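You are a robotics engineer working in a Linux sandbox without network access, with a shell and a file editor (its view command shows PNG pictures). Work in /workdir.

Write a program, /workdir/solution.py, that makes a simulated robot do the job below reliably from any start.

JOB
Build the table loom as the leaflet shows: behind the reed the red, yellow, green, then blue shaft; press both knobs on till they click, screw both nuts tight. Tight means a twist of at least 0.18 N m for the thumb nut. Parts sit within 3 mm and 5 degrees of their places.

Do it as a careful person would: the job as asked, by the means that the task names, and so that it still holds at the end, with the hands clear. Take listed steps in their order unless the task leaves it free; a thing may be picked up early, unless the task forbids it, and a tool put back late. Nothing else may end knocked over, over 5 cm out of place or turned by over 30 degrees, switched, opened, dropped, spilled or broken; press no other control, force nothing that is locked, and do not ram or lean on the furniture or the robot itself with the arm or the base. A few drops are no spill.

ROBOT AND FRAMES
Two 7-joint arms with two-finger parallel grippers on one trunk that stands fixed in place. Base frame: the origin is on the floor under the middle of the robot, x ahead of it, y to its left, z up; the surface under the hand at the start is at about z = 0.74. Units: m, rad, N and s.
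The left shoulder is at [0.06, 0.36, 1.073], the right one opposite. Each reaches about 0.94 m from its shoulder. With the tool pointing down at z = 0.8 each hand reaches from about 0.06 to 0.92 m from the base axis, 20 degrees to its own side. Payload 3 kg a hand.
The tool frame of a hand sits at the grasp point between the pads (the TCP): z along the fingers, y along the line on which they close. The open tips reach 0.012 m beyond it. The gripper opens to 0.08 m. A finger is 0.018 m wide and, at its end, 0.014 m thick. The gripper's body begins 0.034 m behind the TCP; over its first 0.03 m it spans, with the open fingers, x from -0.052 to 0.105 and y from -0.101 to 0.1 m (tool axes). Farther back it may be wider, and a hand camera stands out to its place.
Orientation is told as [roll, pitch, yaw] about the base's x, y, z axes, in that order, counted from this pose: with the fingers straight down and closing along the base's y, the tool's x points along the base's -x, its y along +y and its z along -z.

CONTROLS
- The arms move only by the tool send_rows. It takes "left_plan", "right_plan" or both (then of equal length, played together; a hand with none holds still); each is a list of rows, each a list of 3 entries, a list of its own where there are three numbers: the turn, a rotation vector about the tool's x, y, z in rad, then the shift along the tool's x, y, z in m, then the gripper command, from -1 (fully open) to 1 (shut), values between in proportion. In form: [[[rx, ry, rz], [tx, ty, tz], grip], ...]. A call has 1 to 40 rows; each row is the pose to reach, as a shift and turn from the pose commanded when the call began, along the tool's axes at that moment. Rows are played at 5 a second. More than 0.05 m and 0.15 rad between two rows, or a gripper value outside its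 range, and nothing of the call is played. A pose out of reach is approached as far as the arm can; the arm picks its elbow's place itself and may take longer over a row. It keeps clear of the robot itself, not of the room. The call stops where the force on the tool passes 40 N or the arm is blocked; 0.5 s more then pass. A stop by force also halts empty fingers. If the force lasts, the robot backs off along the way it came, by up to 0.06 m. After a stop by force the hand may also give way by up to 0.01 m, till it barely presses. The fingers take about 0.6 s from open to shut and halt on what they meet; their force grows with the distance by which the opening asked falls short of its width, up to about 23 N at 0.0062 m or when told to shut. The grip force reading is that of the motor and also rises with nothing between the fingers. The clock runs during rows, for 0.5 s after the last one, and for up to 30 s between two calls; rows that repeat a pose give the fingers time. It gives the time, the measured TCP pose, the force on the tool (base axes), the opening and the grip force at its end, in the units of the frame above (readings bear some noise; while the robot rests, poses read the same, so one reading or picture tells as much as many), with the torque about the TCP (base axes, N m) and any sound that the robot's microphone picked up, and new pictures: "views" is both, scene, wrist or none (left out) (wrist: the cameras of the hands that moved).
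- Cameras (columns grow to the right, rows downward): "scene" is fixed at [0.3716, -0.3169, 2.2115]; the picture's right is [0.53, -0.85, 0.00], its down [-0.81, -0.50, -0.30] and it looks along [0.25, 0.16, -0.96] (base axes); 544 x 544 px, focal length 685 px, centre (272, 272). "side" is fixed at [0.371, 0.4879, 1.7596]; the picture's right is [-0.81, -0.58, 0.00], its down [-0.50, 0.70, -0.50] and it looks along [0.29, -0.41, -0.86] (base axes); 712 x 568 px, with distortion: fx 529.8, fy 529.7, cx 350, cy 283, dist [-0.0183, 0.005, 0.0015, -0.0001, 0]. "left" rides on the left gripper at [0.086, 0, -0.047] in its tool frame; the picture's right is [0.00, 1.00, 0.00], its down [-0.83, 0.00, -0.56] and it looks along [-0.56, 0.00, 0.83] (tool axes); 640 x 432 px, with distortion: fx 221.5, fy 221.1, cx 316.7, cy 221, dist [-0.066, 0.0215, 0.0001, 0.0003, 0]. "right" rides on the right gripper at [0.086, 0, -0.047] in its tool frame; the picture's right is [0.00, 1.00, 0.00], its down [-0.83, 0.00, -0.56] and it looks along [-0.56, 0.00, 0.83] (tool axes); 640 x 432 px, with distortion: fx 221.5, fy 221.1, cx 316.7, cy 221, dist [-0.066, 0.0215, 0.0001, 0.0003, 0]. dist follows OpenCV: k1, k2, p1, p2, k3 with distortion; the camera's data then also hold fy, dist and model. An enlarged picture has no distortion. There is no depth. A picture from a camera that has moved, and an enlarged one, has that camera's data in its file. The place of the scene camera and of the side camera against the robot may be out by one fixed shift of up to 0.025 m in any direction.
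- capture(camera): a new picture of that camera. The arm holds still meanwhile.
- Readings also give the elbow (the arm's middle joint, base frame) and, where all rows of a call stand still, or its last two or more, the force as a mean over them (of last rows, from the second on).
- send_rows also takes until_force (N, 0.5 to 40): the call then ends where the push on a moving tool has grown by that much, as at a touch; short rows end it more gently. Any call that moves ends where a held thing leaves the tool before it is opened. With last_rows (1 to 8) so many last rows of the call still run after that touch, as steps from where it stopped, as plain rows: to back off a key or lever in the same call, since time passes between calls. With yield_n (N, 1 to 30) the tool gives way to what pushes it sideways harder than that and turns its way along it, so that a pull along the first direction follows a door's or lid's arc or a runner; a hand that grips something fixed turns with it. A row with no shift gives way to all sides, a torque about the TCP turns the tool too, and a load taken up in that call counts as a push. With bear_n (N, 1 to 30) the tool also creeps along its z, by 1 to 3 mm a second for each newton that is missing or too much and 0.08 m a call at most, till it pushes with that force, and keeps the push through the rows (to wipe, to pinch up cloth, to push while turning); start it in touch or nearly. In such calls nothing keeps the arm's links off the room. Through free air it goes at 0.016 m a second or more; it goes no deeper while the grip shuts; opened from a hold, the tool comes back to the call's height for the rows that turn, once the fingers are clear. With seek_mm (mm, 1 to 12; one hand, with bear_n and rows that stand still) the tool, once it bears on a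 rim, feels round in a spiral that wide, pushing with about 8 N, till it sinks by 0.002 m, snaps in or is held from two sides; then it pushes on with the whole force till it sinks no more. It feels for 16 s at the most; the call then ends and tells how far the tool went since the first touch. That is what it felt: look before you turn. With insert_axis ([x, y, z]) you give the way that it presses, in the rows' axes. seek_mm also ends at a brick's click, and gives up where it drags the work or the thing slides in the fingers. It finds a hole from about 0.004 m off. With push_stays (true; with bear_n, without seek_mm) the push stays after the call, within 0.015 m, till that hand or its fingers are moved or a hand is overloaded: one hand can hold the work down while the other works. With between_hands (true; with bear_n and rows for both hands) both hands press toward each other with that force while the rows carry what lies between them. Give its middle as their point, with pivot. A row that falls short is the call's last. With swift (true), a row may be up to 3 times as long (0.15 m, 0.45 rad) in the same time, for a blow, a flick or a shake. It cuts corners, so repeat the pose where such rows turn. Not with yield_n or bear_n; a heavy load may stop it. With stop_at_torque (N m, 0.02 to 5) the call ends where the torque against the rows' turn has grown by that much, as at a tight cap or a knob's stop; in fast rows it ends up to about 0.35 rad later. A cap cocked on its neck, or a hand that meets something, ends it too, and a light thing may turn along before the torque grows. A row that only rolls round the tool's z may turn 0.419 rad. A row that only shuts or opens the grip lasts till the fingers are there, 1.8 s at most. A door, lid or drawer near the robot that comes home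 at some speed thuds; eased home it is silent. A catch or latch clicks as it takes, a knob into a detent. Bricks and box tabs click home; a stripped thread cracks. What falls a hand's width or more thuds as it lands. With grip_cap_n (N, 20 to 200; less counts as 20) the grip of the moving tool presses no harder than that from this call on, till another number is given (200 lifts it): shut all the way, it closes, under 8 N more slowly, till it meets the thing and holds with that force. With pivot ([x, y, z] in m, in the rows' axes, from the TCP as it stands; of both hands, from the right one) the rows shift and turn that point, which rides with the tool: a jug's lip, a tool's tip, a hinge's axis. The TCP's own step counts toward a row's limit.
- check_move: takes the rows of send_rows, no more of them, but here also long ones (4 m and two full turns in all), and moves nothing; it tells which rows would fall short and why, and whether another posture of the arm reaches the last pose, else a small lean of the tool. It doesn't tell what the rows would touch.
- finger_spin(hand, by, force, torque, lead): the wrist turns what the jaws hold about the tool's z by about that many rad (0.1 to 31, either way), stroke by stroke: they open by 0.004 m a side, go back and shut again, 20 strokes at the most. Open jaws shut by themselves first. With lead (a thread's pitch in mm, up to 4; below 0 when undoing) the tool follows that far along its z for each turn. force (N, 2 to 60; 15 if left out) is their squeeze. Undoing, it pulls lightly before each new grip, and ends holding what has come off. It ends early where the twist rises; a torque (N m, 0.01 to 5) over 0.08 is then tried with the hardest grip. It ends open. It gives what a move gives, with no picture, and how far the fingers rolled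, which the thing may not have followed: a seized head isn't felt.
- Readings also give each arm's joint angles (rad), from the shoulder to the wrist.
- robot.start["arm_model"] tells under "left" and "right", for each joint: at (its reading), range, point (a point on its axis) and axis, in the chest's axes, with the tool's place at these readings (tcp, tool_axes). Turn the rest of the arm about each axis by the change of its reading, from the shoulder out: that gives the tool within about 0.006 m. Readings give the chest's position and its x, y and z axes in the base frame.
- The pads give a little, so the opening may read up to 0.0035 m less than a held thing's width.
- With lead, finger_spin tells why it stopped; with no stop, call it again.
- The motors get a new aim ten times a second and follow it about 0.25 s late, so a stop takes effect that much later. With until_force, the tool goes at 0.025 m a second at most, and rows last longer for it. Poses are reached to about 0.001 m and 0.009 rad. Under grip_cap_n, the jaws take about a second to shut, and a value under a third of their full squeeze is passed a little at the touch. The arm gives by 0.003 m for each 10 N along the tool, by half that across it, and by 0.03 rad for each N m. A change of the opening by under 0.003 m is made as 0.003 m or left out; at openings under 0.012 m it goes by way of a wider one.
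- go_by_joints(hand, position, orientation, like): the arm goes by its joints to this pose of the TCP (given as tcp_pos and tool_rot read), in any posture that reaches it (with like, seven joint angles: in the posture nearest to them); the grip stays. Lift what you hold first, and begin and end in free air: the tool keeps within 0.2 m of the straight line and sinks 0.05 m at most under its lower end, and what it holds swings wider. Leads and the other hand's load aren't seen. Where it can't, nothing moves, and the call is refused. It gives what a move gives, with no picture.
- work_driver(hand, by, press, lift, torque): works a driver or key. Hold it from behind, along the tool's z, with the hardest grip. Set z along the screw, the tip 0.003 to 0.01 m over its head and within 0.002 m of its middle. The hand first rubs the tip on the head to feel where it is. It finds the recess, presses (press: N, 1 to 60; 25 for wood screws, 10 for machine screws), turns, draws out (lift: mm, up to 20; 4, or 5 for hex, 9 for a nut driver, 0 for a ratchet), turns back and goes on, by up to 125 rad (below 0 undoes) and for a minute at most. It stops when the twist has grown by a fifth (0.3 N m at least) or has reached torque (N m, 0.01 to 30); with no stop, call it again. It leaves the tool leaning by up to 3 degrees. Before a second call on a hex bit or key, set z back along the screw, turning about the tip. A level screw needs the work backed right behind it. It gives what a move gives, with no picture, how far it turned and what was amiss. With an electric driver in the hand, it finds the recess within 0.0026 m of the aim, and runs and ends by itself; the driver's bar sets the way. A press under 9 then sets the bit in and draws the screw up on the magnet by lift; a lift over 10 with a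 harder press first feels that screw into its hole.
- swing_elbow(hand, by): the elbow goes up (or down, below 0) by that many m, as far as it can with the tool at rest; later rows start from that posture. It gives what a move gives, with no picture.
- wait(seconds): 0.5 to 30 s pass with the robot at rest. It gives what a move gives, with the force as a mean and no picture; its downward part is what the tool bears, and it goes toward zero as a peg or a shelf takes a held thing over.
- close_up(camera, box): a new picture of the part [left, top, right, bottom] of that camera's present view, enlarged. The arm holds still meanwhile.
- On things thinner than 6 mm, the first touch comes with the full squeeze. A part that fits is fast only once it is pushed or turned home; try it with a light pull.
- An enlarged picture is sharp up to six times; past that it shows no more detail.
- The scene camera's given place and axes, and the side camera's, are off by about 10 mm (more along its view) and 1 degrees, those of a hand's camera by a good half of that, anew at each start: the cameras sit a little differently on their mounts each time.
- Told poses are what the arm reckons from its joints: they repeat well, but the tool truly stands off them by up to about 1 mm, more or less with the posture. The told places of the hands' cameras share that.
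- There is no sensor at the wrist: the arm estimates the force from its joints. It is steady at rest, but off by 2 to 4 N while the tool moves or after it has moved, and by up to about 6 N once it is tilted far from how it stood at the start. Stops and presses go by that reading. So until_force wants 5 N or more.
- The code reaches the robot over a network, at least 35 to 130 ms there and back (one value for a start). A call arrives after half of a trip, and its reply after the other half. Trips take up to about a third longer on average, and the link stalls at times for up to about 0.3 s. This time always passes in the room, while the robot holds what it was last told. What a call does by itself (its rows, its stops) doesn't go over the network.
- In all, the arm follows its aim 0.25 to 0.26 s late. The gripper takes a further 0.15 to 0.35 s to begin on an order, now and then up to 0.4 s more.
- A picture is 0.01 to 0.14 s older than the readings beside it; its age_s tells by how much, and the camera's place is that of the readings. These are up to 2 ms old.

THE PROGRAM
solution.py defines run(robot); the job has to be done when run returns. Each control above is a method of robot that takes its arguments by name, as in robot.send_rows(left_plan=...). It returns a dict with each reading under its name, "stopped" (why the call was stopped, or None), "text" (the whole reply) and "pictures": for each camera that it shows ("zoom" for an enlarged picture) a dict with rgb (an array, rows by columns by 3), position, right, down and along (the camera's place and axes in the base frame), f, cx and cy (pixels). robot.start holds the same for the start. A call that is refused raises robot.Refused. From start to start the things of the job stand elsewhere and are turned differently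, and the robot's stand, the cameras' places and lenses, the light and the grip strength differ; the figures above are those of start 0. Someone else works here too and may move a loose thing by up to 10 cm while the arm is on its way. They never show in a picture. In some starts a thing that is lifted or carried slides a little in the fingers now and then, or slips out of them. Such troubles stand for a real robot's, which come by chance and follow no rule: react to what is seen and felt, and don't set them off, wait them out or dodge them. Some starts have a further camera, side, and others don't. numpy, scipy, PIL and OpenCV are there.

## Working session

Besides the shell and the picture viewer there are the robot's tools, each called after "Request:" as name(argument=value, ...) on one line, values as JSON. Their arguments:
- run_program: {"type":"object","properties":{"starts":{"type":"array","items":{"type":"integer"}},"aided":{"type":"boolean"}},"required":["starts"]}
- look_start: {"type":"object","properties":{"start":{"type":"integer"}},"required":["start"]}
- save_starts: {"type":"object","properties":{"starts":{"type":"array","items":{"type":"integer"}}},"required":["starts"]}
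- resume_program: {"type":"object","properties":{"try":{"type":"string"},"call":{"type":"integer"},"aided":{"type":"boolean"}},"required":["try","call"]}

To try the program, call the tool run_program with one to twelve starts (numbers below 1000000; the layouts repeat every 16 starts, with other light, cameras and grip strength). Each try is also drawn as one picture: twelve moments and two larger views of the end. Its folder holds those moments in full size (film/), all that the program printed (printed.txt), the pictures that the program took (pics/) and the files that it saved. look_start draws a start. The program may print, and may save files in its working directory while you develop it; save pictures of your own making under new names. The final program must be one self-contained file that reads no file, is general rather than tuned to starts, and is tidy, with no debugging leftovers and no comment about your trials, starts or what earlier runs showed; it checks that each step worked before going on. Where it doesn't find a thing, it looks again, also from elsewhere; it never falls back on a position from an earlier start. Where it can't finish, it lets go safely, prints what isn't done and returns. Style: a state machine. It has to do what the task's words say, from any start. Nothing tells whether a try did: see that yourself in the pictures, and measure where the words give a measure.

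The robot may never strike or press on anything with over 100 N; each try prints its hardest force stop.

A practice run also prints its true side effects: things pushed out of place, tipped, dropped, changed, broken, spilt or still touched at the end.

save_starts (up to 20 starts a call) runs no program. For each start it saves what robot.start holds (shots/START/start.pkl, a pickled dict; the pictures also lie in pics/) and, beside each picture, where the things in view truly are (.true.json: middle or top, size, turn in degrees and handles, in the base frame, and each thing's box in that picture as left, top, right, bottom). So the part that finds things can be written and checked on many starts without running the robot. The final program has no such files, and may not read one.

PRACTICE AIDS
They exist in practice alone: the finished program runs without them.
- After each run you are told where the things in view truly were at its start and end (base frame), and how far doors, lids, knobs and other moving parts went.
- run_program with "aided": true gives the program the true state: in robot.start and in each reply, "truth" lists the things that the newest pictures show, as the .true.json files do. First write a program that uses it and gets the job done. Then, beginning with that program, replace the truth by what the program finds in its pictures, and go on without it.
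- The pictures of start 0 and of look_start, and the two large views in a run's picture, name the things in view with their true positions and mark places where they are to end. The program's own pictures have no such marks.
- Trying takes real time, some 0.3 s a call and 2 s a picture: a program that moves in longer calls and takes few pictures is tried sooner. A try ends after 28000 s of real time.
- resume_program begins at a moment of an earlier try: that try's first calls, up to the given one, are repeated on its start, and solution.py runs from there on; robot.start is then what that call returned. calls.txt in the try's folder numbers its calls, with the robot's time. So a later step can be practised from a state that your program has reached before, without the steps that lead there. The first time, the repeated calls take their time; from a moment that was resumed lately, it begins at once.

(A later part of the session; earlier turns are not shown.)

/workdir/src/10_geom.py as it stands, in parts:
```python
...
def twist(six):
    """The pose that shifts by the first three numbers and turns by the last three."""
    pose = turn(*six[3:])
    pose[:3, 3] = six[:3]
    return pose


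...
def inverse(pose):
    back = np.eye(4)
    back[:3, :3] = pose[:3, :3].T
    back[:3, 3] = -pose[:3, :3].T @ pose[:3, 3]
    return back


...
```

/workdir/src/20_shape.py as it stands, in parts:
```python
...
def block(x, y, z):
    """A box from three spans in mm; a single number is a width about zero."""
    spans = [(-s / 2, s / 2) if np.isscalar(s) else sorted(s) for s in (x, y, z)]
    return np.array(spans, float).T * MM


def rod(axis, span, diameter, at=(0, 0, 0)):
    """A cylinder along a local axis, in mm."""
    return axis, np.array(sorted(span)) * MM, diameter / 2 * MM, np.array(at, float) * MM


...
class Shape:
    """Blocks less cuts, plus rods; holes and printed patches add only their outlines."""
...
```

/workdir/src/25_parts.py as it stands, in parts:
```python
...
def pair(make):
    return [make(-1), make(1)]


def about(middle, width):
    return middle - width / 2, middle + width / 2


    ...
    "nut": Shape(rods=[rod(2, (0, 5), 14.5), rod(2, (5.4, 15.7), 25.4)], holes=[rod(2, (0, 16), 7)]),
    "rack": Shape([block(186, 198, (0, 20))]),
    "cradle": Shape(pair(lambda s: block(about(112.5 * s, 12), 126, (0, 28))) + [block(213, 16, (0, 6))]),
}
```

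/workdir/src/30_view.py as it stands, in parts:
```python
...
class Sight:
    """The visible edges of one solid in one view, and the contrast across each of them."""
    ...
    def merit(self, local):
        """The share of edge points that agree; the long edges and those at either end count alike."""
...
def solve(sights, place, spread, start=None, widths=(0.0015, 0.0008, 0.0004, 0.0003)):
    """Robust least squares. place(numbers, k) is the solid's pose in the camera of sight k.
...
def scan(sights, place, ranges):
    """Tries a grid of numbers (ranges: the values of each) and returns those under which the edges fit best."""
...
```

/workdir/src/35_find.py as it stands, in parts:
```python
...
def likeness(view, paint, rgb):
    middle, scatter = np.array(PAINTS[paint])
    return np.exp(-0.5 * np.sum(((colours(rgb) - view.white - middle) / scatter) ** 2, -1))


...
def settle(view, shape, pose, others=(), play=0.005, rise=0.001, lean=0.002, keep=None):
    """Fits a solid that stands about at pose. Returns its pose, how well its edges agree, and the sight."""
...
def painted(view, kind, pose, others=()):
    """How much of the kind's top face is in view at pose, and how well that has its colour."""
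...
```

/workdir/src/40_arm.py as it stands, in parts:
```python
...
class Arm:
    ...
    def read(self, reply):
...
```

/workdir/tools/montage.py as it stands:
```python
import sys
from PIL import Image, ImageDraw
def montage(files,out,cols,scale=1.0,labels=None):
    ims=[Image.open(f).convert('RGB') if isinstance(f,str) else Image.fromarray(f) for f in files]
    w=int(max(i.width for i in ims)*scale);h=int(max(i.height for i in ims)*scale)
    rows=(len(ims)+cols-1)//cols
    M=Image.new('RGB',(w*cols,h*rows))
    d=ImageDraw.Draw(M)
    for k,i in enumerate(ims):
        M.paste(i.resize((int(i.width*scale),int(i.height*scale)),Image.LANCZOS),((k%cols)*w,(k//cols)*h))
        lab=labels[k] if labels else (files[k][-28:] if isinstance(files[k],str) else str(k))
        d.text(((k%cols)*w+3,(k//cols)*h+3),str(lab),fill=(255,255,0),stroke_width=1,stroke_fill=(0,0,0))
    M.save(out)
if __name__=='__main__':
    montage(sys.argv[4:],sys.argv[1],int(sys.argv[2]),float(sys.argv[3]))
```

```bash
cd /workdir; cat src/30_view.py src/35_find.py
```

```text
# ---------------------------------------------------------------- fitting solids to pictures

class View:
    """An enlarged, undistorted picture with the pose of its camera."""

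    def __init__(self, picture, mount=None):
        self.rgb = np.asarray(picture["rgb"], np.float32)
        self.tone = cv2.GaussianBlur(np.sqrt(self.rgb + 8), (0, 0), 0.7)
        self.focal = float(picture["f"])
        self.centre = np.array([picture["cx"], picture["cy"]], float) - 0.5
        self.size = np.array(self.rgb.shape[1::-1])
        axes = np.array([picture["right"], picture["down"], picture["along"]], float).T
        self.told = shift(*picture["position"])
        self.told[:3, :3] = Rotation.from_matrix(axes).as_matrix()
        self.pose = self.told if mount is None else self.told @ mount
        self.own = []

    def pixel(self, seen):
        """Where points, given in the camera's frame, fall in the picture."""
        return seen[..., :2] / np.maximum(seen[..., 2:], 1e-3) * self.focal + self.centre

    def project(self, points):
        return self.pixel(apply(inverse(self.pose), points))

    def shows(self, pixels, margin=2):
        return np.all((pixels > margin) & (pixels < self.size - 1 - margin), -1)

    def sample(self, image, pixels):
        return cv2.remap(image, pixels.astype(np.float32), None, cv2.INTER_LINEAR, borderMode=cv2.BORDER_REPLICATE)

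    def hidden(self, points, others):
        """Which points are covered by the camera's own fingers or by other solids."""
        covered = np.zeros(len(points), bool)
        for shape, pose in list(others) + self.own:
            back = inverse(pose)
            covered |= shape.hides(apply(back, self.pose[:3, 3]), apply(back, points), 0.0007)
        return covered


class Sight:
    """The visible edges of one solid in one view, and the contrast across each of them."""

    def __init__(self, view, shape, pose, reach, others=(), keep=None):
        self.view = view
        local = inverse(view.pose) @ pose
        eye = inverse(local)[:3, 3]
        points, tangents = shape.outline(eye)
        seen = apply(local, points)
        pixels = view.pixel(seen)
        run = view.pixel(apply(local, points + 0.001 * tangents)) - pixels
        scale = view.focal / np.maximum(seen[:, 2], 1e-3)
        good = (seen[:, 2] > 0.02) & view.shows(pixels, 4) & (np.linalg.norm(run, axis=1) > 0.0002 * scale)
        if keep is not None:
            good &= keep(points)
        good[good] = ~shape.hides(eye, points[good])
        good[good] = ~view.hidden(apply(pose, points[good]), others)
        self.points, self.tangents, self.scale = points[good], tangents[good], scale[good]
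        run = unit(run[good])
        self.normals = run[:, ::-1] * [1, -1]
        self.start = np.sum(pixels[good] * self.normals, 1)
        self.count = int(good.sum())
        self.target, self.weight = self.start.copy(), np.zeros(self.count)
        if self.count:
            self.half = int(np.clip(reach * np.percentile(self.scale, 90), 3, 90)) + 2
            steps = np.arange(-self.half - 1, self.half + 2)
            line = pixels[good][:, None] + steps[:, None] * self.normals[:, None]
            tone = sum(view.sample(view.tone, line + k * run[:, None]) for k in (-1.5, 0, 1.5)) / 3
            self.slope = np.linalg.norm(tone[:, 2:] - tone[:, :-2], axis=2) * view.shows(line[:, 1:-1])
            rim = np.pad(self.slope, ((0, 0), (1, 1)), constant_values=np.inf)
            self.peaks = (self.slope >= rim[:, 2:]) & (self.slope > rim[:, :-2])
            self.strength = np.clip((self.slope - 0.15) / (self.slope + 0.5), 0, 1)

    def across(self, local):
        return np.sum(self.view.pixel(apply(local, self.points)) * self.normals, 1)

    def choose(self, local, width):
        """Takes for each edge point the clearest step in tone within about width of where it is expected."""
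        if not self.count:
            return
        expected = self.across(local) - self.start + self.half
        spread = np.maximum(width * self.scale, 1.0)[:, None]
        near = np.exp(-0.5 * ((np.arange(2 * self.half + 1) - expected[:, None]) / spread) ** 2)
        merit = self.strength * self.peaks * near
        rows, best = np.arange(self.count), np.clip(merit.argmax(1), 1, 2 * self.half - 1)
        before, top, after = (self.slope[rows, best + k] for k in (-1, 0, 1))
        fine = np.clip(0.5 * (before - after) / np.minimum(before - 2 * top + after, -1e-6), -0.5, 0.5)
        self.target = self.start + best + fine - self.half
        self.weight = self.strength[rows, best] * (merit[rows, best] > 0.02)

    def misses(self, local):
        """How far each edge point lies from its step, in units of the expected scatter."""
        return (self.across(local) - self.target) / np.hypot(0.4, 0.00015 * self.scale)

    def agreement(self, local):
        return (self.weight > 0.1) & (np.abs(self.misses(local)) < 2.5)

    def merit(self, local):
        """The share of edge points that agree; the long edges and those at either end count alike."""
        if not self.count:
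            return 0.0
        group = np.where(np.abs(self.tangents[:, 0]) > 0.7, 0, np.where(self.points[:, 0] > 0, 1, 2))
        agreed, counts = np.bincount(group, self.agreement(local), 3), np.bincount(group, minlength=3)
        return float(np.sum(agreed / (counts + 4)) / max(np.sum(counts / (counts + 4)), 1.5))


def solve(sights, place, spread, start=None, widths=(0.0015, 0.0008, 0.0004, 0.0003)):
    """Robust least squares. place(numbers, k) is the solid's pose in the camera of sight k.

    spread tells how far each number is expected from zero. A width of None keeps the chosen steps.
    Returns the numbers and their standard errors.
    """
    spread = np.asarray(spread, float)
    free = np.flatnonzero(spread)
    numbers = np.zeros(len(spread)) if start is None else np.array(start, float)
    errors = spread.copy()
    used = [k for k, sight in enumerate(sights) if sight.count]
    if not used:
        return numbers, errors

    def misses(trial):
        return np.concatenate([sights[k].misses(place(trial, k)) for k in used])

    for width in widths:
        if width:
            for k in used:
                sights[k].choose(place(numbers, k), width)
        weight = np.concatenate([sights[k].weight for k in used])
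        limit = max(1.5, (width or 0.003) / 0.0004)
        now = misses(numbers)
        slopes = np.stack([(misses(numbers + 1e-6 * np.eye(len(spread))[j]) - now) / 1e-6 for j in free], 1)
        step = np.zeros(len(free))
        for _ in range(5):
            trust = 0.1 * weight / (1 + ((now + slopes @ step) / limit) ** 2) ** 2
            normal = (slopes.T * trust) @ slopes + np.diag(spread[free] ** -2.0)
            step = -np.linalg.solve(normal, (slopes.T * trust) @ now + numbers[free] / spread[free] ** 2)
        numbers[free] += step
        errors[free] = np.sqrt(np.diag(np.linalg.inv(normal)))
    return numbers, errors


def scan(sights, place, ranges):
    """Tries a grid of numbers (ranges: the values of each) and returns those under which the edges fit best."""
    grid = np.array(list(itertools.product(*ranges)), float)
    score = np.zeros(len(grid))
    for k, sight in enumerate(sights):
        if not sight.count:
            continue
        some = slice(None, None, 1 + sight.count // 350)
        zero = sight.across(place(np.zeros(len(ranges)), k))
        slopes = np.stack([(sight.across(place(1e-5 * e, k)) - zero) / 1e-5 for e in np.eye(len(ranges))])
        blur = max(0.8, 0.0005 * np.median(sight.scale))
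        merit = (sight.strength * sight.peaks)[some].astype(np.float32)
        merit = np.minimum(cv2.GaussianBlur(merit, (0, 1), blur) * blur * 2.5, 0.8)
        merit[:, [0, -1]] = 0
        index = (grid @ slopes[:, some] + (zero - sight.start)[some] + sight.half + 0.5).astype(np.int32)
        score += merit[np.arange(len(merit)), np.clip(index, 0, 2 * sight.half)].sum(1) * some.step
    return grid[score.argmax()]


# ---------------------------------------------------------------- finding the parts

TABLE_Z = 0.74
GRAIN = 0.002
# Colours as warmth, greenness and lightness against the table top, with their scatter.
PAINTS = {
    "table": ((0.0, 0.0, -0.05), (0.10, 0.05, 0.30)),
    "pine": ((0.68, 0.07, 0.43), (0.30, 0.10, 0.27)),
    "cherry": ((1.08, -0.01, 0.10), (0.25, 0.10, 0.27)),
    "walnut": ((0.88, -0.03, -0.16), (0.25, 0.10, 0.27)),
    "cream": ((0.37, 0.02, 0.60), (0.15, 0.08, 0.22)),
    "black": ((0.12, -0.01, -0.55), (0.18, 0.08, 0.25)),
    "brass": ((1.05, 0.20, 0.15), (0.40, 0.11, 0.50)),
    "red": ((1.20, -0.40, -0.15), (0.35, 0.15, 0.35)),
    "yellow": ((1.25, 0.36, 0.30), (0.35, 0.12, 0.35)),
    "green": ((0.30, 0.40, -0.13), (0.25, 0.15, 0.35)),
    "blue": ((-0.55, -0.16, -0.10), (0.20, 0.10, 0.35)),
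}


class Kind:
    """A sort of part: its solid, its colour, and the face (in mm) that it shows from above."""

    def __init__(self, shape, paint, face, rest=0, count=1, flips=False):
        self.shape, self.paint, self.count, self.flips = SHAPES[shape], paint, count, flips
        self.form = shape
        self.rest = TABLE_Z + rest * MM
        length, width, self.height = np.array(face) * MM
        self.round = length == width
        if self.round:
            angle = np.linspace(0, 2 * np.pi, 20, endpoint=False)
            self.normals = np.c_[np.cos(angle), np.sin(angle)]
            self.rim, self.weights = self.normals * length / 2, np.full(20, 1.5 / 20)
            self.inside, self.beyond = self.rim * 0.68, self.rim + self.normals * 0.009
        else:
            sides = [(x * length, s * width / 2) for s in (-1, 1) for x in np.linspace(-0.47, 0.47, 14)]
            ends = [(s * length / 2, y * width) for s in (-1, 1) for y in (-0.25, 0, 0.25)]
            self.rim, self.normals = np.array(sides + ends), np.array([(0, 1)] * 28 + [(1, 0)] * 6)
            self.weights = np.array([1 / 28] * 28 + [0.5 / 6] * 6)
            self.inside = np.array([(x * length, y * width) for x in np.linspace(-0.46, 0.46, 12) for y in (-0.2, 0.2)])
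            self.beyond = np.array([(s * (length / 2 + 0.008), 0) for s in (-1, 1)])
        self.margin = np.abs(self.rim).max() * 1.5 + 0.012


SHAFT_ORDER = ("red", "yellow", "green", "blue")
KINDS = {
    "base": Kind("base", "walnut", (270, 324, 26), flips=True),
    "side": Kind("side", "pine", (300, 16, 100), count=2),
    "post": Kind("post", "pine", (106, 22, 166), count=2, flips=True),
    "reed": Kind("reed", "pine", (170, 8, 135), rest=5),
    **{paint + " shaft": Kind("shaft", paint, (166, 6, 105), rest=5) for paint in SHAFT_ORDER},
    "cloth roller": Kind("roller", "blue", (140, 31, 0), rest=21, flips=True),
    "warp roller": Kind("roller", "cream", (140, 31, 0), rest=21, flips=True),
    "beam": Kind("beam", "cherry", (268, 16, 26), count=2),
    "castle top": Kind("top", "cherry", (212, 44, 16)),
    "reed cap": Kind("cap", "cherry", (190, 22, 24)),
    "knob": Kind("knob", "black", (33, 33, 23), count=2),
    "nut": Kind("nut", "brass", (25.4, 25.4, 16), count=2),
}


def colours(rgb):
    log = np.log(rgb + 6)
    return np.stack([log[..., 0] - log[..., 2], log[..., 1] - (log[..., 0] + log[..., 2]) / 2, log.mean(-1)], -1)


def likeness(view, paint, rgb):
    middle, scatter = np.array(PAINTS[paint])
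    return np.exp(-0.5 * np.sum(((colours(rgb) - view.white - middle) / scatter) ** 2, -1))


def plan_view(view, image, bounds, z, grain=GRAIN):
    """The picture laid on a level plane; rows run along x and columns along y. Also tells what is covered."""
    xs, ys = (np.arange(low, high, grain) for low, high in np.transpose(bounds))
    pixels = view.project(np.stack(np.meshgrid(xs, ys, [z], indexing="ij"), -1)[:, :, 0])
    return view.sample(image, np.clip(pixels, -9, 9999)), view.shows(pixels)


def bare(views, bounds, z):
    """Where some picture looks through the level z onto the bare table."""
    maps = []
    for view in views:
        table = cv2.erode((likeness(view, "table", view.tone ** 2 - 8) > 0.3).astype(np.uint8), np.ones((5, 5)))
        table, covered = plan_view(view, table, bounds, z)
        maps.append((table > 0) & covered)
    return np.any(maps, 0)


def propose(view, kind, wide, room, most=4):
    """Upright poses at which the picture shows something like the kind's top face, within the room of a map."""
    tone, covered = plan_view(view, view.tone, wide, kind.rest + kind.height)
    paint = np.minimum(1.6 * likeness(view, kind.paint, tone ** 2 - 8), 1) * covered * room - 0.5 * ~room
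    tone = cv2.GaussianBlur(tone, (0, 0), 0.6)
    slopes = np.stack(np.gradient(tone, axis=(0, 1)), -1) * covered[..., None, None]
    seeds = cv2.dilate((paint > 0.3).astype(np.uint8), np.ones((7, 7) if kind.round else (1, 1)))
    rim = int(kind.margin / GRAIN)
    seeds = np.argwhere(seeds[rim:-rim, rim:-rim]) + rim
    if not len(seeds):
        return []
    yaws = np.zeros(1) if kind.round else np.arange(0, np.pi, min(0.06, 0.003 / np.abs(kind.rim).max()))
    turns = np.array([[np.cos(yaws), np.sin(yaws)], [-np.sin(yaws), np.cos(yaws)]]).transpose(2, 0, 1)
    columns = paint.shape[1]

    def offsets(points):
        return np.rint(points @ turns / GRAIN).astype(int) @ [columns, 1]

    spots, paint = seeds @ [columns, 1], paint.ravel().astype(np.float32)
    rough = sum(paint[spots[:, None] + column] for column in offsets(kind.inside[::3]).T).ravel()
    keep = np.argpartition(-rough, min(len(rough) - 1, 30000))[:30000]
    spot, yaw = spots[keep // len(yaws), None], keep % len(yaws)
    step = slopes.reshape(-1, 3, 2)[spot + offsets(kind.rim)[yaw]]
    step = np.linalg.norm(np.einsum("npcd,npd->npc", step, (kind.normals @ turns)[yaw]), axis=2)
    score = paint[spot + offsets(kind.inside)[yaw]].mean(1) - 0.5 * paint[spot + offsets(kind.beyond)[yaw]].clip(0).mean(1)
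    score = score + step / (step + 0.5) @ kind.weights
    places = wide[0] + seeds[keep // len(yaws)] * GRAIN
    found = []
    while len(found) < most and score.max() > 0.6:
        best = score.argmax()
        found.append((score[best], upright(*places[best], kind.rest, yaws[yaw[best]])))
        score[np.linalg.norm(places - places[best], axis=1) < 0.012] = 0
    return found


def settle(view, shape, pose, others=(), play=0.005, rise=0.001, lean=0.002, keep=None):
    """Fits a solid that stands about at pose. Returns its pose, how well its edges agree, and the sight."""
    local = inverse(view.pose) @ pose

    def place(numbers, _=0):
        return local @ twist(numbers)

    steps = np.arange(-play, play + 1e-6, max(0.0007, play / 8))
    arm = np.abs(shape.bounds[:, :2]).max()
    spin = min(0.05, 0.7 * play / arm) * (arm > 0.02)
    yaws = np.linspace(-spin, spin, 9 if spin else 1)
    numbers = scan([Sight(view, shape, pose, 1.8 * play, others, keep)], place, [steps, steps, [0], [0], [0], yaws])
    sight = Sight(view, shape, pose @ twist(numbers), 0.004, others, keep)
    numbers, sight.errors = solve([sight], place, [play, play, rise, lean, lean, spin], numbers)
    return pose @ twist(numbers), sight.merit(place(numbers)), sight


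def painted(view, kind, pose, others=()):
    """How much of the kind's top face is in view at pose, and how well that has its colour."""
    points = apply(pose, np.c_[kind.inside, np.full(len(kind.inside), kind.height)])
    pixels = view.project(points)
    seen = view.shows(pixels) & ~view.hidden(points, others)
    if not seen.any():
        return 0.0, 0.0
    like = likeness(view, kind.paint, view.sample(view.rgb, pixels[None, seen]))
    return seen.mean(), np.minimum(5 * like, 1).mean()


def weigh(views, kind, pose, others):
    """Fits a proposal in the two views that show it best. Returns its merit, from 0 to 1, and its pose."""
    def worth(view):
        sight_line = pose[:3, 3] - view.pose[:3, 3]
        return painted(view, kind, pose, others)[0] ** 2 * view.focal * -sight_line[2] / (sight_line @ sight_line)

    worths = np.array([worth(view) for view in views])
    chosen = [views[k] for k in np.argsort(-worths)[:2] if worths[k] > 0.4 * worths.max()]
    best = 0.0, pose
    for flip in (0, np.pi)[:1 + kind.flips]:
        fits = [settle(view, kind.shape, pose @ turn(z=flip), others, 0.008) for view in chosen]
        merits = [fit[1] * painted(view, kind, fit[0], others)[1] for view, fit in zip(chosen, fits)]
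        if merits and np.mean(merits) > best[0]:
            best = np.mean(merits), fits[int(np.argmax(merits))][0]
    return best


def candidates(views, kind, bounds, others=()):
    """All likely poses of a kind with their merits, best first."""
    wide = np.array(bounds) + [[-kind.margin], [kind.margin]]
    levels = {"post": (0.05, 0.5, 0.95), "side": (0.1, 0.6), "knob": ()}.get(kind.form, (0.95,))
    room = np.ones(plan_view(views[0], views[0].tone, wide, 0)[1].shape, np.uint8)
    for level in levels:
        room[bare(views, wide, kind.rest + level * kind.height)] = 0
    for shape, pose in others:
        footprint = (apply(pose, shape.corners)[:, 1::-1] - wide[0, ::-1]) / GRAIN
        cv2.fillConvexPoly(room, cv2.convexHull(footprint.astype(np.int32)), 0)
    proposals = sorted((p for view in views for p in propose(view, kind, wide, room > 0)), key=lambda p: -p[0])
    tried = []
    for score, pose in proposals:
        if len(tried) < 3 + 2 * kind.count and all(apart(pose, known)[0] > 0.008 for known in tried):
            tried.append(pose)
    return sorted((weigh(views, kind, pose, others) for pose in tried), key=lambda c: -c[0])
```

```bash
cd /workdir; cat src/40_arm.py dev/s1.py dev/c1.py dev/f1.py tools/dv.py
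```

```text
# ---------------------------------------------------------------- the arms

FINGERS_DOWN = np.diag([-1.0, 1.0, -1.0, 1.0])
FULL_OPEN = 0.08
SHUT = 0.0
WRIST_BACK, WRIST_ASIDE, WRIST_REACH = 0.207, 0.088, 0.705
HAND_BODY = [
    block(40, 202, (-107, -34)), block((-52, 0), 36, (-85, -45)), block((72, 112), 30, (-86, -49)),
    block((0, 90), 20, (-110, -70)), block(96, 96, (-170, -107)), block(130, 130, (-270, -150))]


class Setback(Exception):
    """A step did not work out; the state machine may try it again."""


def hand_boxes(opening):
    gap = opening / 2 / MM
    fingers = [block(18 + 3 * (k > 0), (s * gap, s * (gap + thick)), span)
               for s in (-1, 1) for k, (thick, span) in enumerate(((13.5, (-6, 12)), (21, (-18, -6)), (26, (-34, -18))))]
    return np.array(fingers + HAND_BODY)


def tool_at(point, yaw=0.0, tilt=0.0):
    """Fingers down, turned by yaw; a positive tilt leans them towards the camera's side."""
    return upright(*point, yaw) @ FINGERS_DOWN @ turn(y=tilt)


class Arm:
    """One arm with its gripper and camera."""

    def __init__(self, robot, name):
        self.robot, self.name = robot, name
        self.sign = 1 if name == "left" else -1
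        start = robot.start
        self.shoulder = np.array(start["chest position"]) + start["arm_model"][name]["point"][1]
        self.read(start)
        self.aim = self.pose
        self.opening = FULL_OPEN
        self.optics = start["pictures"][name]
        self.lens = inverse(self.pose) @ View(self.optics).told
        self.mount = np.eye(4)
        self.load = None

    def read(self, reply):
        name = self.name
        self.pose = shift(*reply[name + "_tcp_pos"])
        self.pose[:3, :3] = Rotation.from_euler("xyz", reply[name + "_tool_rot"]).as_matrix()
        self.pose = self.pose @ FINGERS_DOWN
        self.force = np.array(reply[name + "_ft_force"])
        self.torque = np.array(reply[name + "_wrist_torque"])
        self.width = reply[name + "_gripper_width"]
        self.reply = reply
        return reply

    @property
    def point(self):
        return self.pose[:3, 3]

    def slack(self, pose):
        """How far a tool pose lies inside the arm's reach."""
        span = pose[:3, 3] - WRIST_BACK * pose[:3, 2] - self.shoulder
        along = span @ pose[:3, 2]
        return WRIST_REACH - np.hypot(np.sqrt(span @ span - along ** 2) - WRIST_ASIDE, along)

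    def drawn_in(self, pose):
        """The pose itself or, if that is out of reach, the first one in reach on the way to the shoulder."""
        inward = unit((self.shoulder - pose[:3, 3]) * (1 - UP))
        for _ in range(8):
            pose = shift(*inward * max(0.0, -self.slack(pose))) @ pose
        return pose

    def winding(self, pose):
        """How far the last joint stands from the middle of its range, and the yaw unwound to suit."""
        span = pose[:3, 3] - WRIST_BACK * pose[:3, 2] - self.shoulder
        middle = np.arctan2(span[1], span[0]) - self.sign * 45 * DEG
        wound = wrap(np.arctan2(-pose[0, 1], pose[1, 1]) - middle)
        return wound, middle + wound

    def between(self, a, b, step=0.04, swing=0.13):
        """Poses on the straight way from a to b, which yaw the way round that the wrist allows."""
        yaws = [self.winding(pose)[1] for pose in (a, b)]
        if apart(a, b)[1] < 30 * DEG:
            yaws[1] = yaws[0] + wrap(yaws[1] - yaws[0])
        leans = [turn(z=-yaw) @ pose for yaw, pose in zip(yaws, (a, b))]
        angle = np.hypot(yaws[1] - yaws[0], apart(*leans)[1])
        count = max(1, int(np.ceil(max(apart(a, b)[0] / step, angle / swing))))
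        poses = []
        for share in np.arange(1, count + 1) / count:
            pose = turn(z=yaws[0] + share * (yaws[1] - yaws[0])) @ blend(*leans, share)
            pose[:3, 3] = a[:3, 3] + share * (b[:3, 3] - a[:3, 3])
            poses.append(pose)
        return poses

    def through(self, start, goals, **pace):
        return [pose for a, b in zip([start] + list(goals), goals) for pose in self.between(a, b, **pace)]

    def plan(self, poses):
        steps = [untwist(inverse(self.aim) @ pose) for pose in poses]
        grip = float(np.clip(1 - 2 * self.opening / FULL_OPEN, -1, 1))
        return {self.name + "_plan": [[s[3:].tolist(), s[:3].tolist(), grip] for s in steps]}

    def play(self, poses, **options):
        """Sends poses as rows, counted from the last aim. Returns why the arm stopped, or None."""
        while poses:
            count = 1
            while count < min(40, len(poses)) and apart(self.aim, poses[count])[1] < 2.7:
                count += 1
            reply = self.read(self.robot.send_rows(**self.plan(poses[:count]), **options))
            if reply["stopped"]:
                self.aim = self.pose
                return reply["stopped"]
            self.aim, poses = poses[count - 1], poses[count:]
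        return None

    def go(self, *goals, step=0.04, **options):
        """Moves through free air, taking out the error that the last move left."""
        self.aim = self.pose
        poses = self.through(self.pose, goals, step=step)
        return self.play(poses + poses[-1:], **options)

    def jaws(self, opening, **options):
        self.opening = opening
        self.play([self.aim] * 2, **options)

    def can_pass(self, goals):
        """Asks the robot whether the arm can follow a way from where it stands."""
        self.aim = self.pose
        rows = self.through(self.pose, goals, step=0.3, swing=0.8)
        try:
            return "every row is in reach" in self.robot.check_move(**self.plan(rows))["text"]
        except self.robot.Refused:
            return False

    def look(self, points, most=5.0):
        """An enlarged picture that holds the points as far as the camera sees them."""
        optics = self.optics
        size = np.array(optics["rgb"].shape[1::-1], float)
        seen = apply(inverse(self.pose @ self.lens @ self.mount), np.asarray(points))
        rays = np.clip(seen[:, :2] / np.maximum(seen[:, 2:], 0.01), -1.6, 1.6)
        square = np.sum(rays ** 2, 1, keepdims=True)
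        bend = np.asarray(optics.get("dist", (0, 0)))
        pixels = rays * (1 + bend[0] * square + bend[1] * square ** 2) * optics["f"] + [optics["cx"], optics["cy"]]
        low, high = np.clip([pixels.min(0) - 8, pixels.max(0) + 8], 0, size)
        half = size / 2 * np.clip(np.max((high - low) / size), 1 / most, 1)
        middle = np.clip((low + high) / 2, half, size - half)
        reply = self.robot.close_up(camera=self.name, box=np.r_[middle - half, middle + half].tolist())
        view = View(reply["pictures"]["zoom"], self.mount)
        view.arm, view.tool = self, self.pose
        view.own = [(Shape(list(hand_boxes(self.width)[:7])), self.pose)]
        return view


def run(robot):
    import pickle
    arms={h:Arm(robot,h) for h in HANDS}
    L,R=arms['left'],arms['right']
    truth=robot.start['truth']
    out=[]
    def shot(a,pts,tag):
        v=a.look(pts);out.append(dict(tag=tag,hand=a.name,tool=a.pose,width=a.width,pic=dict(rgb=v.rgb.astype(np.uint8),f=v.focal,cx=v.centre[0]+.5,cy=v.centre[1]+.5,position=v.told[:3,3],right=v.told[:3,0],down=v.told[:3,1],along=v.told[:3,2])))
    def area(y,w,xs=(0.49,1.02)): return [[x,y+s*w,0.74] for x in xs for s in (-1,1)]
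    for a in (L,R):
        y=0.25*a.sign
        a.go(tool_at([0.6,y,1.13]))
        shot(a,area(y,0.7),'wide')
        shot(a,area(y,0.22),'near')
    base=[t for t in list(truth)+list(R.reply.get('truth',[])) if t['name']=='loom base']
    B=np.array(base[0]['centre']) if base else np.array([0.78,-0.05,0.753]);yb=B[1]
    box=apply(shift(*B),np.array([[s*.17,t*.16,0] for s in (-1,1) for t in (-1,1)]))
    for a,ys in ((L,(0.3,0.54)),(R,(-0.42,))):
        s=a.sign
        o=R if a is L else L
        o.go(tool_at([0.5,0.4*o.sign,1.1]))
        for p,yaw,tilt in (([-0.14,-0.03*s,1.0],60*s,0),([-0.1,0,1.0],0,0),([-0.1,0.04*s,1.0],-90*s,0),([-0.09,0.02*s,1.02],-175*s,22)):
            G=a.drawn_in(tool_at([B[0]+p[0],yb+p[1],p[2]],yaw*DEG,tilt*DEG))
            a.go(G);shot(a,box,'cal')
        for y in ys:
            G=a.drawn_in(tool_at([0.72,yb+y,1.16],-180*DEG*s,28*DEG))
            a.go(G);shot(a,area(yb+y,0.2,(0.52,1.08)),'over')
        a.go(tool_at([0.6,yb+ys[-1],1.13]));shot(a,area(yb+ys[-1],0.22),'near')
    pickle.dump(dict(views=out,truth=robot.start['truth']),open('survey.pkl','wb'))
import sys;sys.path.insert(0,'tools')
from dv import *
exec(source(40))
def calibrate(views,pose):
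    S=SHAPES['base'];sights=[]
    for v in views:
        L=inverse(v.told)@pose;pl=lambda n,k:L@twist(n)
        n=scan([Sight(v,S,pose,0.025)],pl,[np.arange(-14,15)*MM]*2+[np.arange(-12,13,3)*MM,[0],[0],np.arange(-3,4)*0.5*DEG])
        for it in range(2):
            s=Sight(v,S,pose@twist(n),0.005,)
            n,e=solve([s],pl,[.01,.01,.01,.02,.02,.02],n,widths=(0.003,0.002,0.001,0.0005))
        sights.append(s)
    pl=lambda n,k: inverse(views[k].told@twist(n[:6]))@pose@twist(n[6:])
    n,e=solve(sights,pl,[.006]*3+[.01]*3+[.01,.01,.003,.002,.002,.02],widths=(None,None,None,0.001,0.0005,0.0003))
    return twist(n[:6]),pose@twist(n[6:]),n,e,[round(s.agreement(pl(n,k)).mean(),2).item() for k,s in enumerate(sights)]
mounts={}
for s in SETS:
    d=survey(s);T=truth(s);b=[t for t in T if t[0]=='base'][0];pose=upright(*b[1:])
    res={}
    for h in HANDS:
        views=[View(v['pic']) for v in d['views'] if v['tag']=='cal' and v['hand']==h]
        M,P,n,e,ag=calibrate(views,pose);mounts[s,h]=M;res[h]=n
        print(s,h[0],np.round(n*1e3,1),ag)
    print('    L-R',np.round((res['left']-res['right'])[6:]*1e3,1),len(T))
print(np.round(e*1e3,2))
pickle.dump(mounts,open('tmp/mounts.pkl','wb'))
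import sys;sys.path.insert(0,'tools')
from dv import *
exec(source(40))
import time
mounts=pickle.load(open('tmp/mounts.pkl','rb'))
def views_of(s,tags=('over','near')):
    out=[]
    for v in survey(s)['views']:
        if v['tag'] not in tags: continue
        V=View(v['pic'],mounts[s,v['hand']]);V.own=[(Shape(list(hand_boxes(v['width'])[:7])),v['tool'])]
        rgb,cov=plan_view(V,V.rgb,[[0.52,-0.75],[1.0,0.6]],0.74,0.01);f=colours(rgb[cov]);V.white=np.median(f[f[:,0]<np.percentile(f[:,0],40)],0)
        out.append(V)
    return out
NAME={'base':'base','post':'post','side':'side','reed':'reed','beam':'beam','castle top':'top','reed cap':'cap','cloth roller':'cloth','warp roller':'warp'}
if __name__=='__main__':
  for s in [SETS[int(a)] for a in sys.argv[1:]]:
    views=views_of(s);T=truth(s);others=[];t0=time.time();line=[]
    for name,kind in KINDS.items():
        c=candidates(views,kind,[[0.51,T[[t[0] for t in T].index("reed")][2]-0.41],[1.0,T[[t[0] for t in T].index("reed")][2]+0.98]],others);k=NAME.get(name,name.split()[0])
        good=[];bad=[]
        for m,p in c:
            e=[(np.hypot(p[0,3]-t[1],p[1,3]-t[2])*1e3,abs(wrap(yaw_of(p)-t[4],2*np.pi if kind.flips else np.pi))/DEG) for t in T if t[0]==k]
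            if e and min(e)[0]<4 and min(e)[1]<2:
                if all(apart(p,q)[0]>0.01 for _,q in good): good.append((m,p))
            elif not e and len(good)<2 and all(apart(p,q)[0]>0.01 for _,q in good): good.append((m,p))
            elif all(apart(p,q)[0]>0.02 for _,q in good): bad.append(m)
        others+=[(kind.shape,p) for m,p in good]
        line.append('%s%s %s/%.0f'%('!!' if len(good)<kind.count else '',k,','.join('%.0f'%(100*m) for m,_ in good),100*max(bad+[0])))
    print(s,'%.0fs'%(time.time()-t0),' '.join(line))
import sys,glob,pickle,json
sys.path.insert(0,'/workdir/tools')
from cam import load
from montage import montage
from PIL import Image
import numpy as np
np.set_printoptions(precision=4,suppress=True,linewidth=170)
def source(upto=99):
    return ''.join(open(f).read() for f in sorted(glob.glob('/workdir/src/*.py')) if int(f.split('/')[-1][:2])<=upto)
def draw(sight,local,img=None,k=2):
    import cv2
    v=sight.view
    if img is None: img=cv2.resize(v.rgb.astype(np.uint8),None,fx=k,fy=k,interpolation=cv2.INTER_CUBIC)
    if not sight.count: return img
    px=v.pixel(sight.points@local[:3,:3].T+local[:3,3]);ok=sight.agreement(local)
    for p,o in zip(px,ok): cv2.circle(img,tuple(int(round(a*16)) for a in ((p+0.5)*k-0.5)),16,(0,255,0) if o else (255,0,0),-1,shift=4)
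    return img
SETS=[16,33,50,67,84,101,118,135,152,169,186,203,220,237,254,271]
def survey(s): return pickle.load(open(glob.glob(f'/workdir/runs/01[12]_start{s}/survey.pkl')[0],'rb'))
def truth(s):
    """list of (kind, colour, x,y,z,yaw) in my frames"""
    out={}
    for f in glob.glob(f'/workdir/shots/{s}/pics/*.true.json')+glob.glob(f'/workdir/shots/{s%16}/pics/*.true.json'):
        for t in json.load(open(f))['things']: out[(t['name'],round(t['centre'][0],2),round(t['centre'][1],2))]=t
    res=[]
    for t in out.values():
        n=t['name'];x,y,z=t['centre'];a=t['yaw'];z0=0.74
        k={'loom base':'base','loom side':'side','breast beam':'beam','castle post':'post','cloth roller':'cloth','warp roller':'warp','loom reed':'reed','reed cap':'cap','castle top':'top'}.get(n,n.split()[0])
        if k in('side','post'): a+=90
        if k in('cloth','warp'): a=-90;y+=0.0095;z0=0.761
        if k in('red','yellow','green','blue','reed'): z0=0.745
        if not any(r[0]==k and abs(r[1]-x)+abs(r[2]-y)<0.02 for r in res): res.append((k,x,y,z0,np.radians(a)))
    return res
```

View /workdir/start0/pics/000_scene.png

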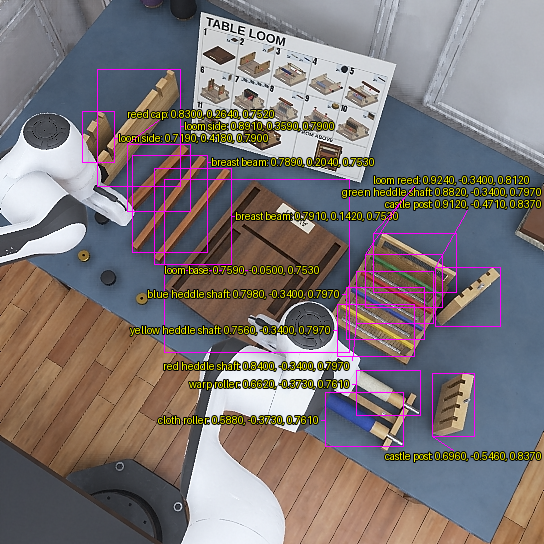

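```bash
cd /workdir; ls runs tmp | head -120; ls runs/011_start16 runs/011_start16/pics; cat runs/011_start16/printed.txt | tail -40
```

```text
runs:
002_start4
004_start4
005_start4
006_start4
007_start4
008_start4
009_start4
010_start4
011_start101
011_start118
011_start135
011_start16
011_start33
011_start50
011_start67
011_start84
012_start152
012_start169
012_start186
012_start203
012_start220
012_start237
012_start254
012_start271

tmp:
a.png
locs.pkl
m1.png
m2.png
m3.png
mountR4.npy
mounts.pkl
o1
o2
runs/011_start16:
calls.txt
film
film.png
pics
printed.txt
solution.py
survey.pkl

runs/011_start16/pics:
000_left.json
000_left.png
000_right.json
000_right.png
000_scene.json
000_scene.png
000_side.json
000_side.png
002_zoom.json
002_zoom.png
003_zoom.json
003_zoom.png
005_zoom.json
005_zoom.png
006_zoom.json
006_zoom.png
010_zoom.json
010_zoom.png
012_zoom.json
012_zoom.png
015_zoom.json
015_zoom.png
017_zoom.json
017_zoom.png
020_zoom.json
020_zoom.png
022_zoom.json
022_zoom.png
026_zoom.json
026_zoom.png
030_zoom.json
030_zoom.png
032_zoom.json
032_zoom.png
035_zoom.json
035_zoom.png
037_zoom.json
037_zoom.png
040_zoom.json
040_zoom.png
044_zoom.json
044_zoom.png
```

```bash
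cd /workdir; python tools/montage.py tmp/m1.png 4 0.62 $(ls runs/011_start33/pics/*_zoom.png); python -c "
from PIL import Image; print(Image.open('tmp/m1.png').size, Image.open('runs/011_start33/pics/002_zoom.png').size)"; cat runs/011_start33/calls.txt | head -60; ls pics runs/006_start4/pics runs/007_start4/pics | head -120
```

```text
(1584, 1345) (640, 435)
1 1.6 s send_rows
2 1.7 s close_up
3 1.9 s close_up
4 3.5 s send_rows
5 3.6 s close_up
6 3.7 s close_up
7 5.5 s send_rows
8 8.3 s send_rows
9 8.4 s close_up
10 11.0 s send_rows
11 11.1 s close_up
12 14.6 s send_rows
13 14.7 s close_up
14 17.9 s send_rows
15 18.0 s close_up
16 20.6 s send_rows
17 20.6 s close_up
18 22.7 s send_rows
19 22.8 s close_up
20 27.6 s send_rows
21 29.2 s send_rows
22 29.3 s close_up
23 30.9 s send_rows
24 34.1 s send_rows
25 34.2 s close_up
26 36.8 s send_rows
27 36.9 s close_up
28 40.3 s send_rows
29 40.4 s close_up
30 43.7 s send_rows
31 43.8 s close_up
32 46.9 s send_rows
33 47.0 s close_up
34 52.0 s send_rows
35 53.6 s send_rows
36 53.7 s close_up
pics:

runs/006_start4/pics:
000_left.json
000_left.png
000_right.json
000_right.png
000_scene.json
000_scene.png
000_side.json
000_side.png
012_left.json
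012_left.png
014_zoom.json
014_zoom.png
016_zoom.json
016_zoom.png
031_left.json
031_left.png
033_zoom.json
033_zoom.png
035_zoom.json
035_zoom.png
049_left.json
049_left.png
052_zoom.json
052_zoom.png
053_zoom.json
053_zoom.png
055_zoom.json
055_zoom.png
056_zoom.json
056_zoom.png
071_left.json
071_left.png
073_zoom.json
073_zoom.png
076_zoom.json
076_zoom.png
090_left.json
090_left.png
092_zoom.json
092_zoom.png
093_zoom.json
093_zoom.png
094_zoom.json
094_zoom.png
108_left.json
108_left.png
110_zoom.json
110_zoom.png
112_zoom.json
112_zoom.png

runs/007_start4/pics:
000_left.json
000_left.png
000_right.json
000_right.png
000_scene.json
000_scene.png
000_side.json
000_side.png
004_zoom.json
004_zoom.png
006_zoom.json
006_zoom.png
009_zoom.json
009_zoom.png
011_zoom.json
011_zoom.png
014_zoom.json
014_zoom.png
016_zoom.json
016_zoom.png
019_zoom.json
019_zoom.png
021_zoom.json
021_zoom.png
022_zoom.json
022_zoom.png
029_right.json
029_right.png
034_right.json
034_right.png
036_zoom.json
036_zoom.png
039_zoom.json
039_zoom.png
040_zoom.json
040_zoom.png
050_right.json
050_right.png
055_right.json
055_right.png
057_zoom.json
057_zoom.png
060_zoom.json
060_zoom.png
071_right.json
071_right.png
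076_right.json
076_right.png
078_zoom.json
078_zoom.png
080_zoom.json
080_zoom.png
083_zoom.json
083_zoom.png
085_zoom.json
085_zoom.png
093_zoom.json
093_zoom.png
```

View /workdir/tmp/m1.png

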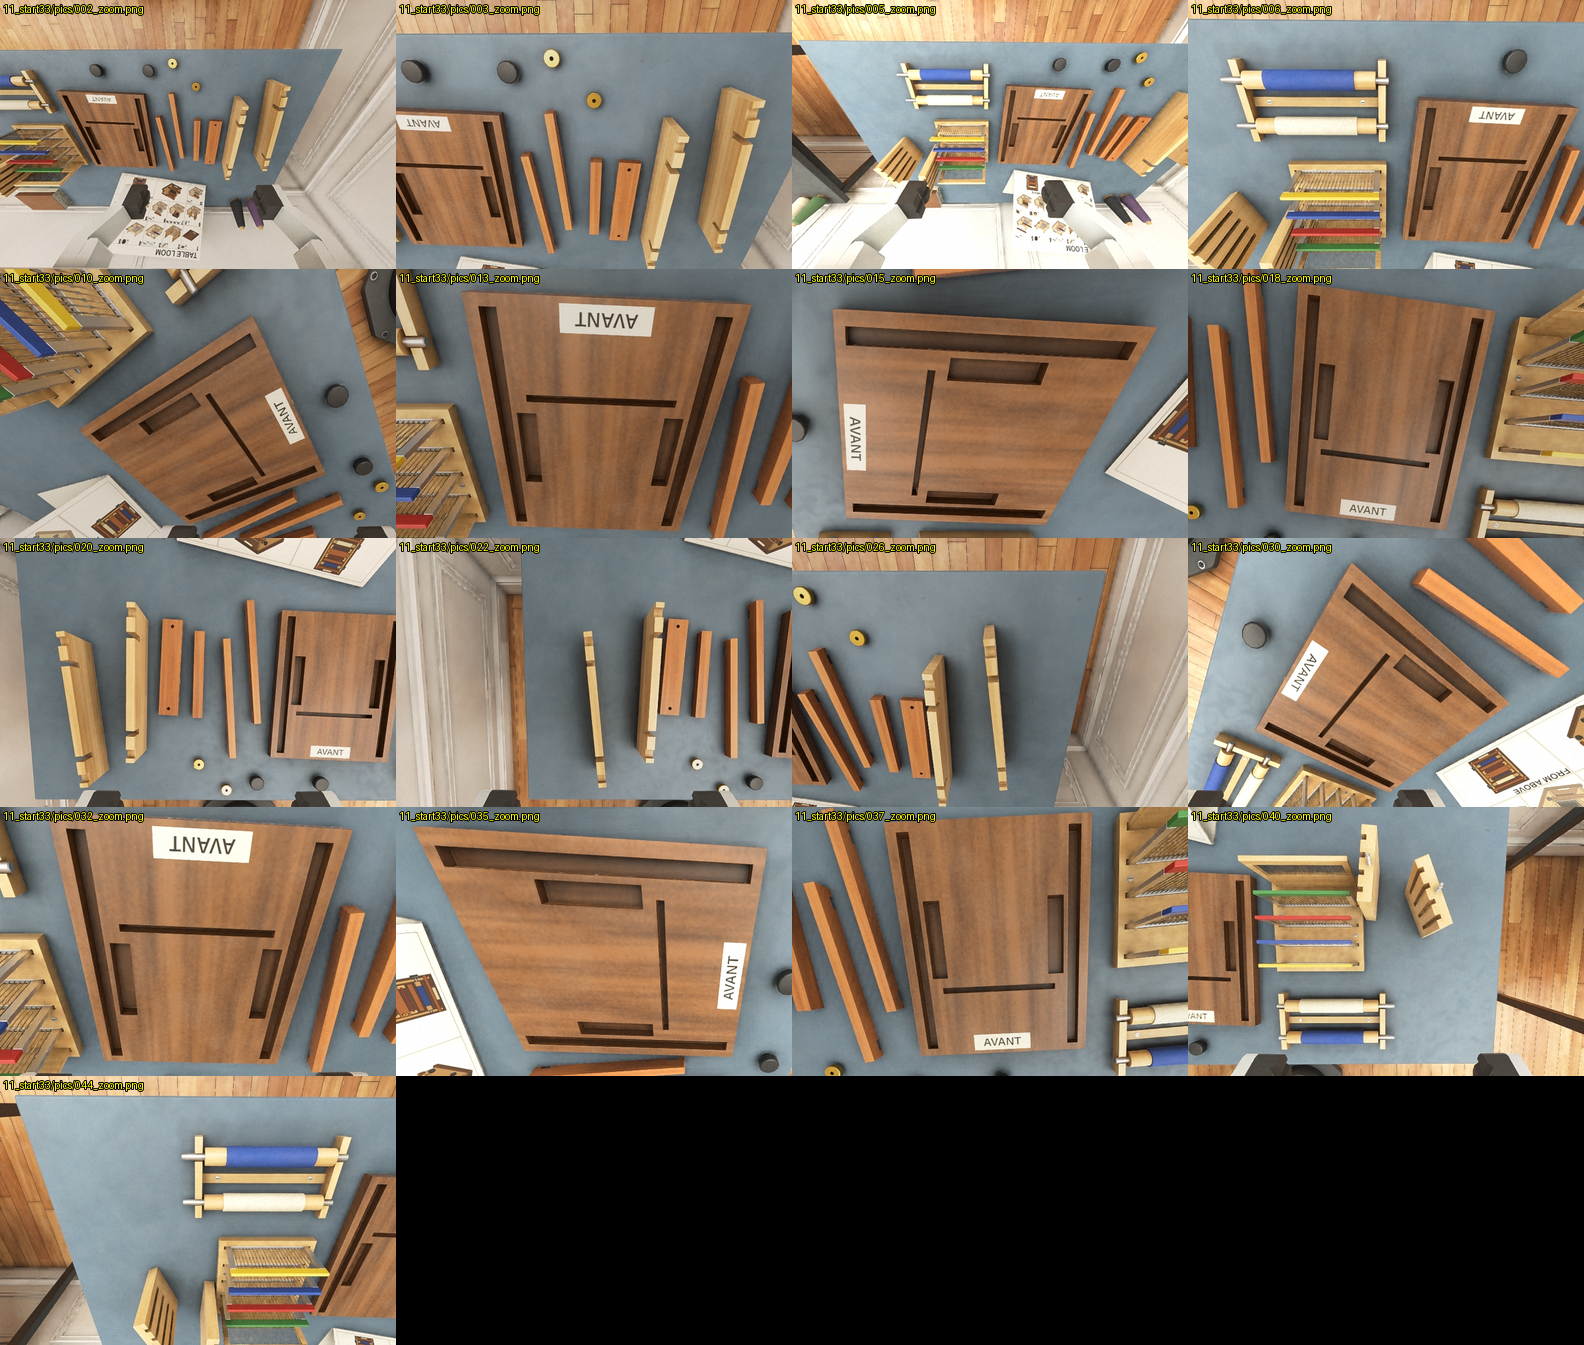

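```bash
cd /workdir
cat > src/30_view.py.new <<'EOF'
EOF
rm src/30_view.py.new
python - <<'EOF'
import re
p='/workdir/src/25_parts.py'
s=open(p).read()
s=s.replace('''    "rack": Shape([block(186, 198, (0, 20))]),
    "cradle": Shape(pair(lambda s: block(about(112.5 * s, 12), 126, (0, 28))) + [block(213, 16, (0, 6))]),
}
''','''}
# The fixed stand under a part as it is delivered, and the coloured piece of a part.
RACK = Shape([block(186, 50, (-5, 15))], [block(171, 9, (0, 15))])
CRADLE = Shape(pair(lambda s: block(about(112.5 * s, 12), 74, (-21, 7))) + [block(213, 74, (-21, -16))])
STANDS = {"shaft": RACK, "reed": RACK, "roller": CRADLE}
MARKS = {"shaft": Shape([block(166, 6, (90, 105))]), "roller": Shape(rods=[rod(0, (-70, 70), 31)])}
''')
open(p,'w').write(s)

p='/workdir/src/30_view.py'
s=open(p).read()
s=s.replace('''        self.own = []

''','''        self.own = []
        self.white = np.zeros(3)

''')
open(p,'w').write(s)

p='/workdir/src/35_find.py'
s=open(p).read()
old=s[s.index('def settle('):s.index('def painted(')]
new='''def settle(views, shape, pose, others=(), play=0.005, rise=0.001, lean=0.002, keep=None):
    """Fits a solid that stands within about play of pose. Returns its pose and how well its edges agree."""
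    seen_from = [inverse(view.pose) @ pose for view in views]

    def place(numbers, k):
        return seen_from[k] @ twist(numbers)

    steps = np.arange(-play, play + 1e-6, max(0.0007, play / 8))
    lever = np.abs(shape.bounds[:, :2]).max()
    spin = min(0.05, 0.7 * play / lever) * (lever > 0.02)
    yaws = np.linspace(-spin, spin, 9 if spin else 1)
    sights = [Sight(view, shape, pose, 1.8 * play, others, keep) for view in views]
    numbers = scan(sights, place, [steps, steps, [0], [0], [0], yaws])
    sights = [Sight(view, shape, pose @ twist(numbers), 0.004, others, keep) for view in views]
    numbers, _ = solve(sights, place, [play, play, rise, lean, lean, spin], numbers)
    return pose @ twist(numbers), merit(sights, [place(numbers, k) for k in range(len(views))])


def tinted(view, paint):
    """The view with no other steps in tone than those at the border of a paint."""
    mask = copy.copy(view)
    mask.tone = np.dstack([4 * np.minimum(5 * likeness(view, paint, view.tone ** 2 - 8), 1)] * 3).astype(np.float32)
    return mask


def locate(views, kind, pose, others=(), play=0.005):
    """Fits a standing part, by its coloured piece first if it has one. Returns its pose and a merit from 0 to 1."""
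    if kind.form in MARKS:
        masks = [tinted(view, kind.paint) for view in views]
        pose, play = settle(masks, MARKS[kind.form], pose, others, play)[0], 0.002
    pose, agreed = settle(views, kind.shape, pose, others, play)
    return pose, agreed * max(painted(view, kind, pose, others), default=0)[1] if False else (pose, agreed)[1]


'''
s=s.replace(old,new)
open(p,'w').write(s)
EOF
grep -n "merit" src/30_view.py
```

```text
84:        merit = self.strength * self.peaks * near
85:        rows, best = np.arange(self.count), np.clip(merit.argmax(1), 1, 2 * self.half - 1)
89:        self.weight = self.strength[rows, best] * (merit[rows, best] > 0.02)
98:    def merit(self, local):
153:        merit = (sight.strength * sight.peaks)[some].astype(np.float32)
154:        merit = np.minimum(cv2.GaussianBlur(merit, (0, 1), blur) * blur * 2.5, 0.8)
155:        merit[:, [0, -1]] = 0
157:        score += merit[np.arange(len(merit)), np.clip(index, 0, 2 * sight.half)].sum(1) * some.step
```

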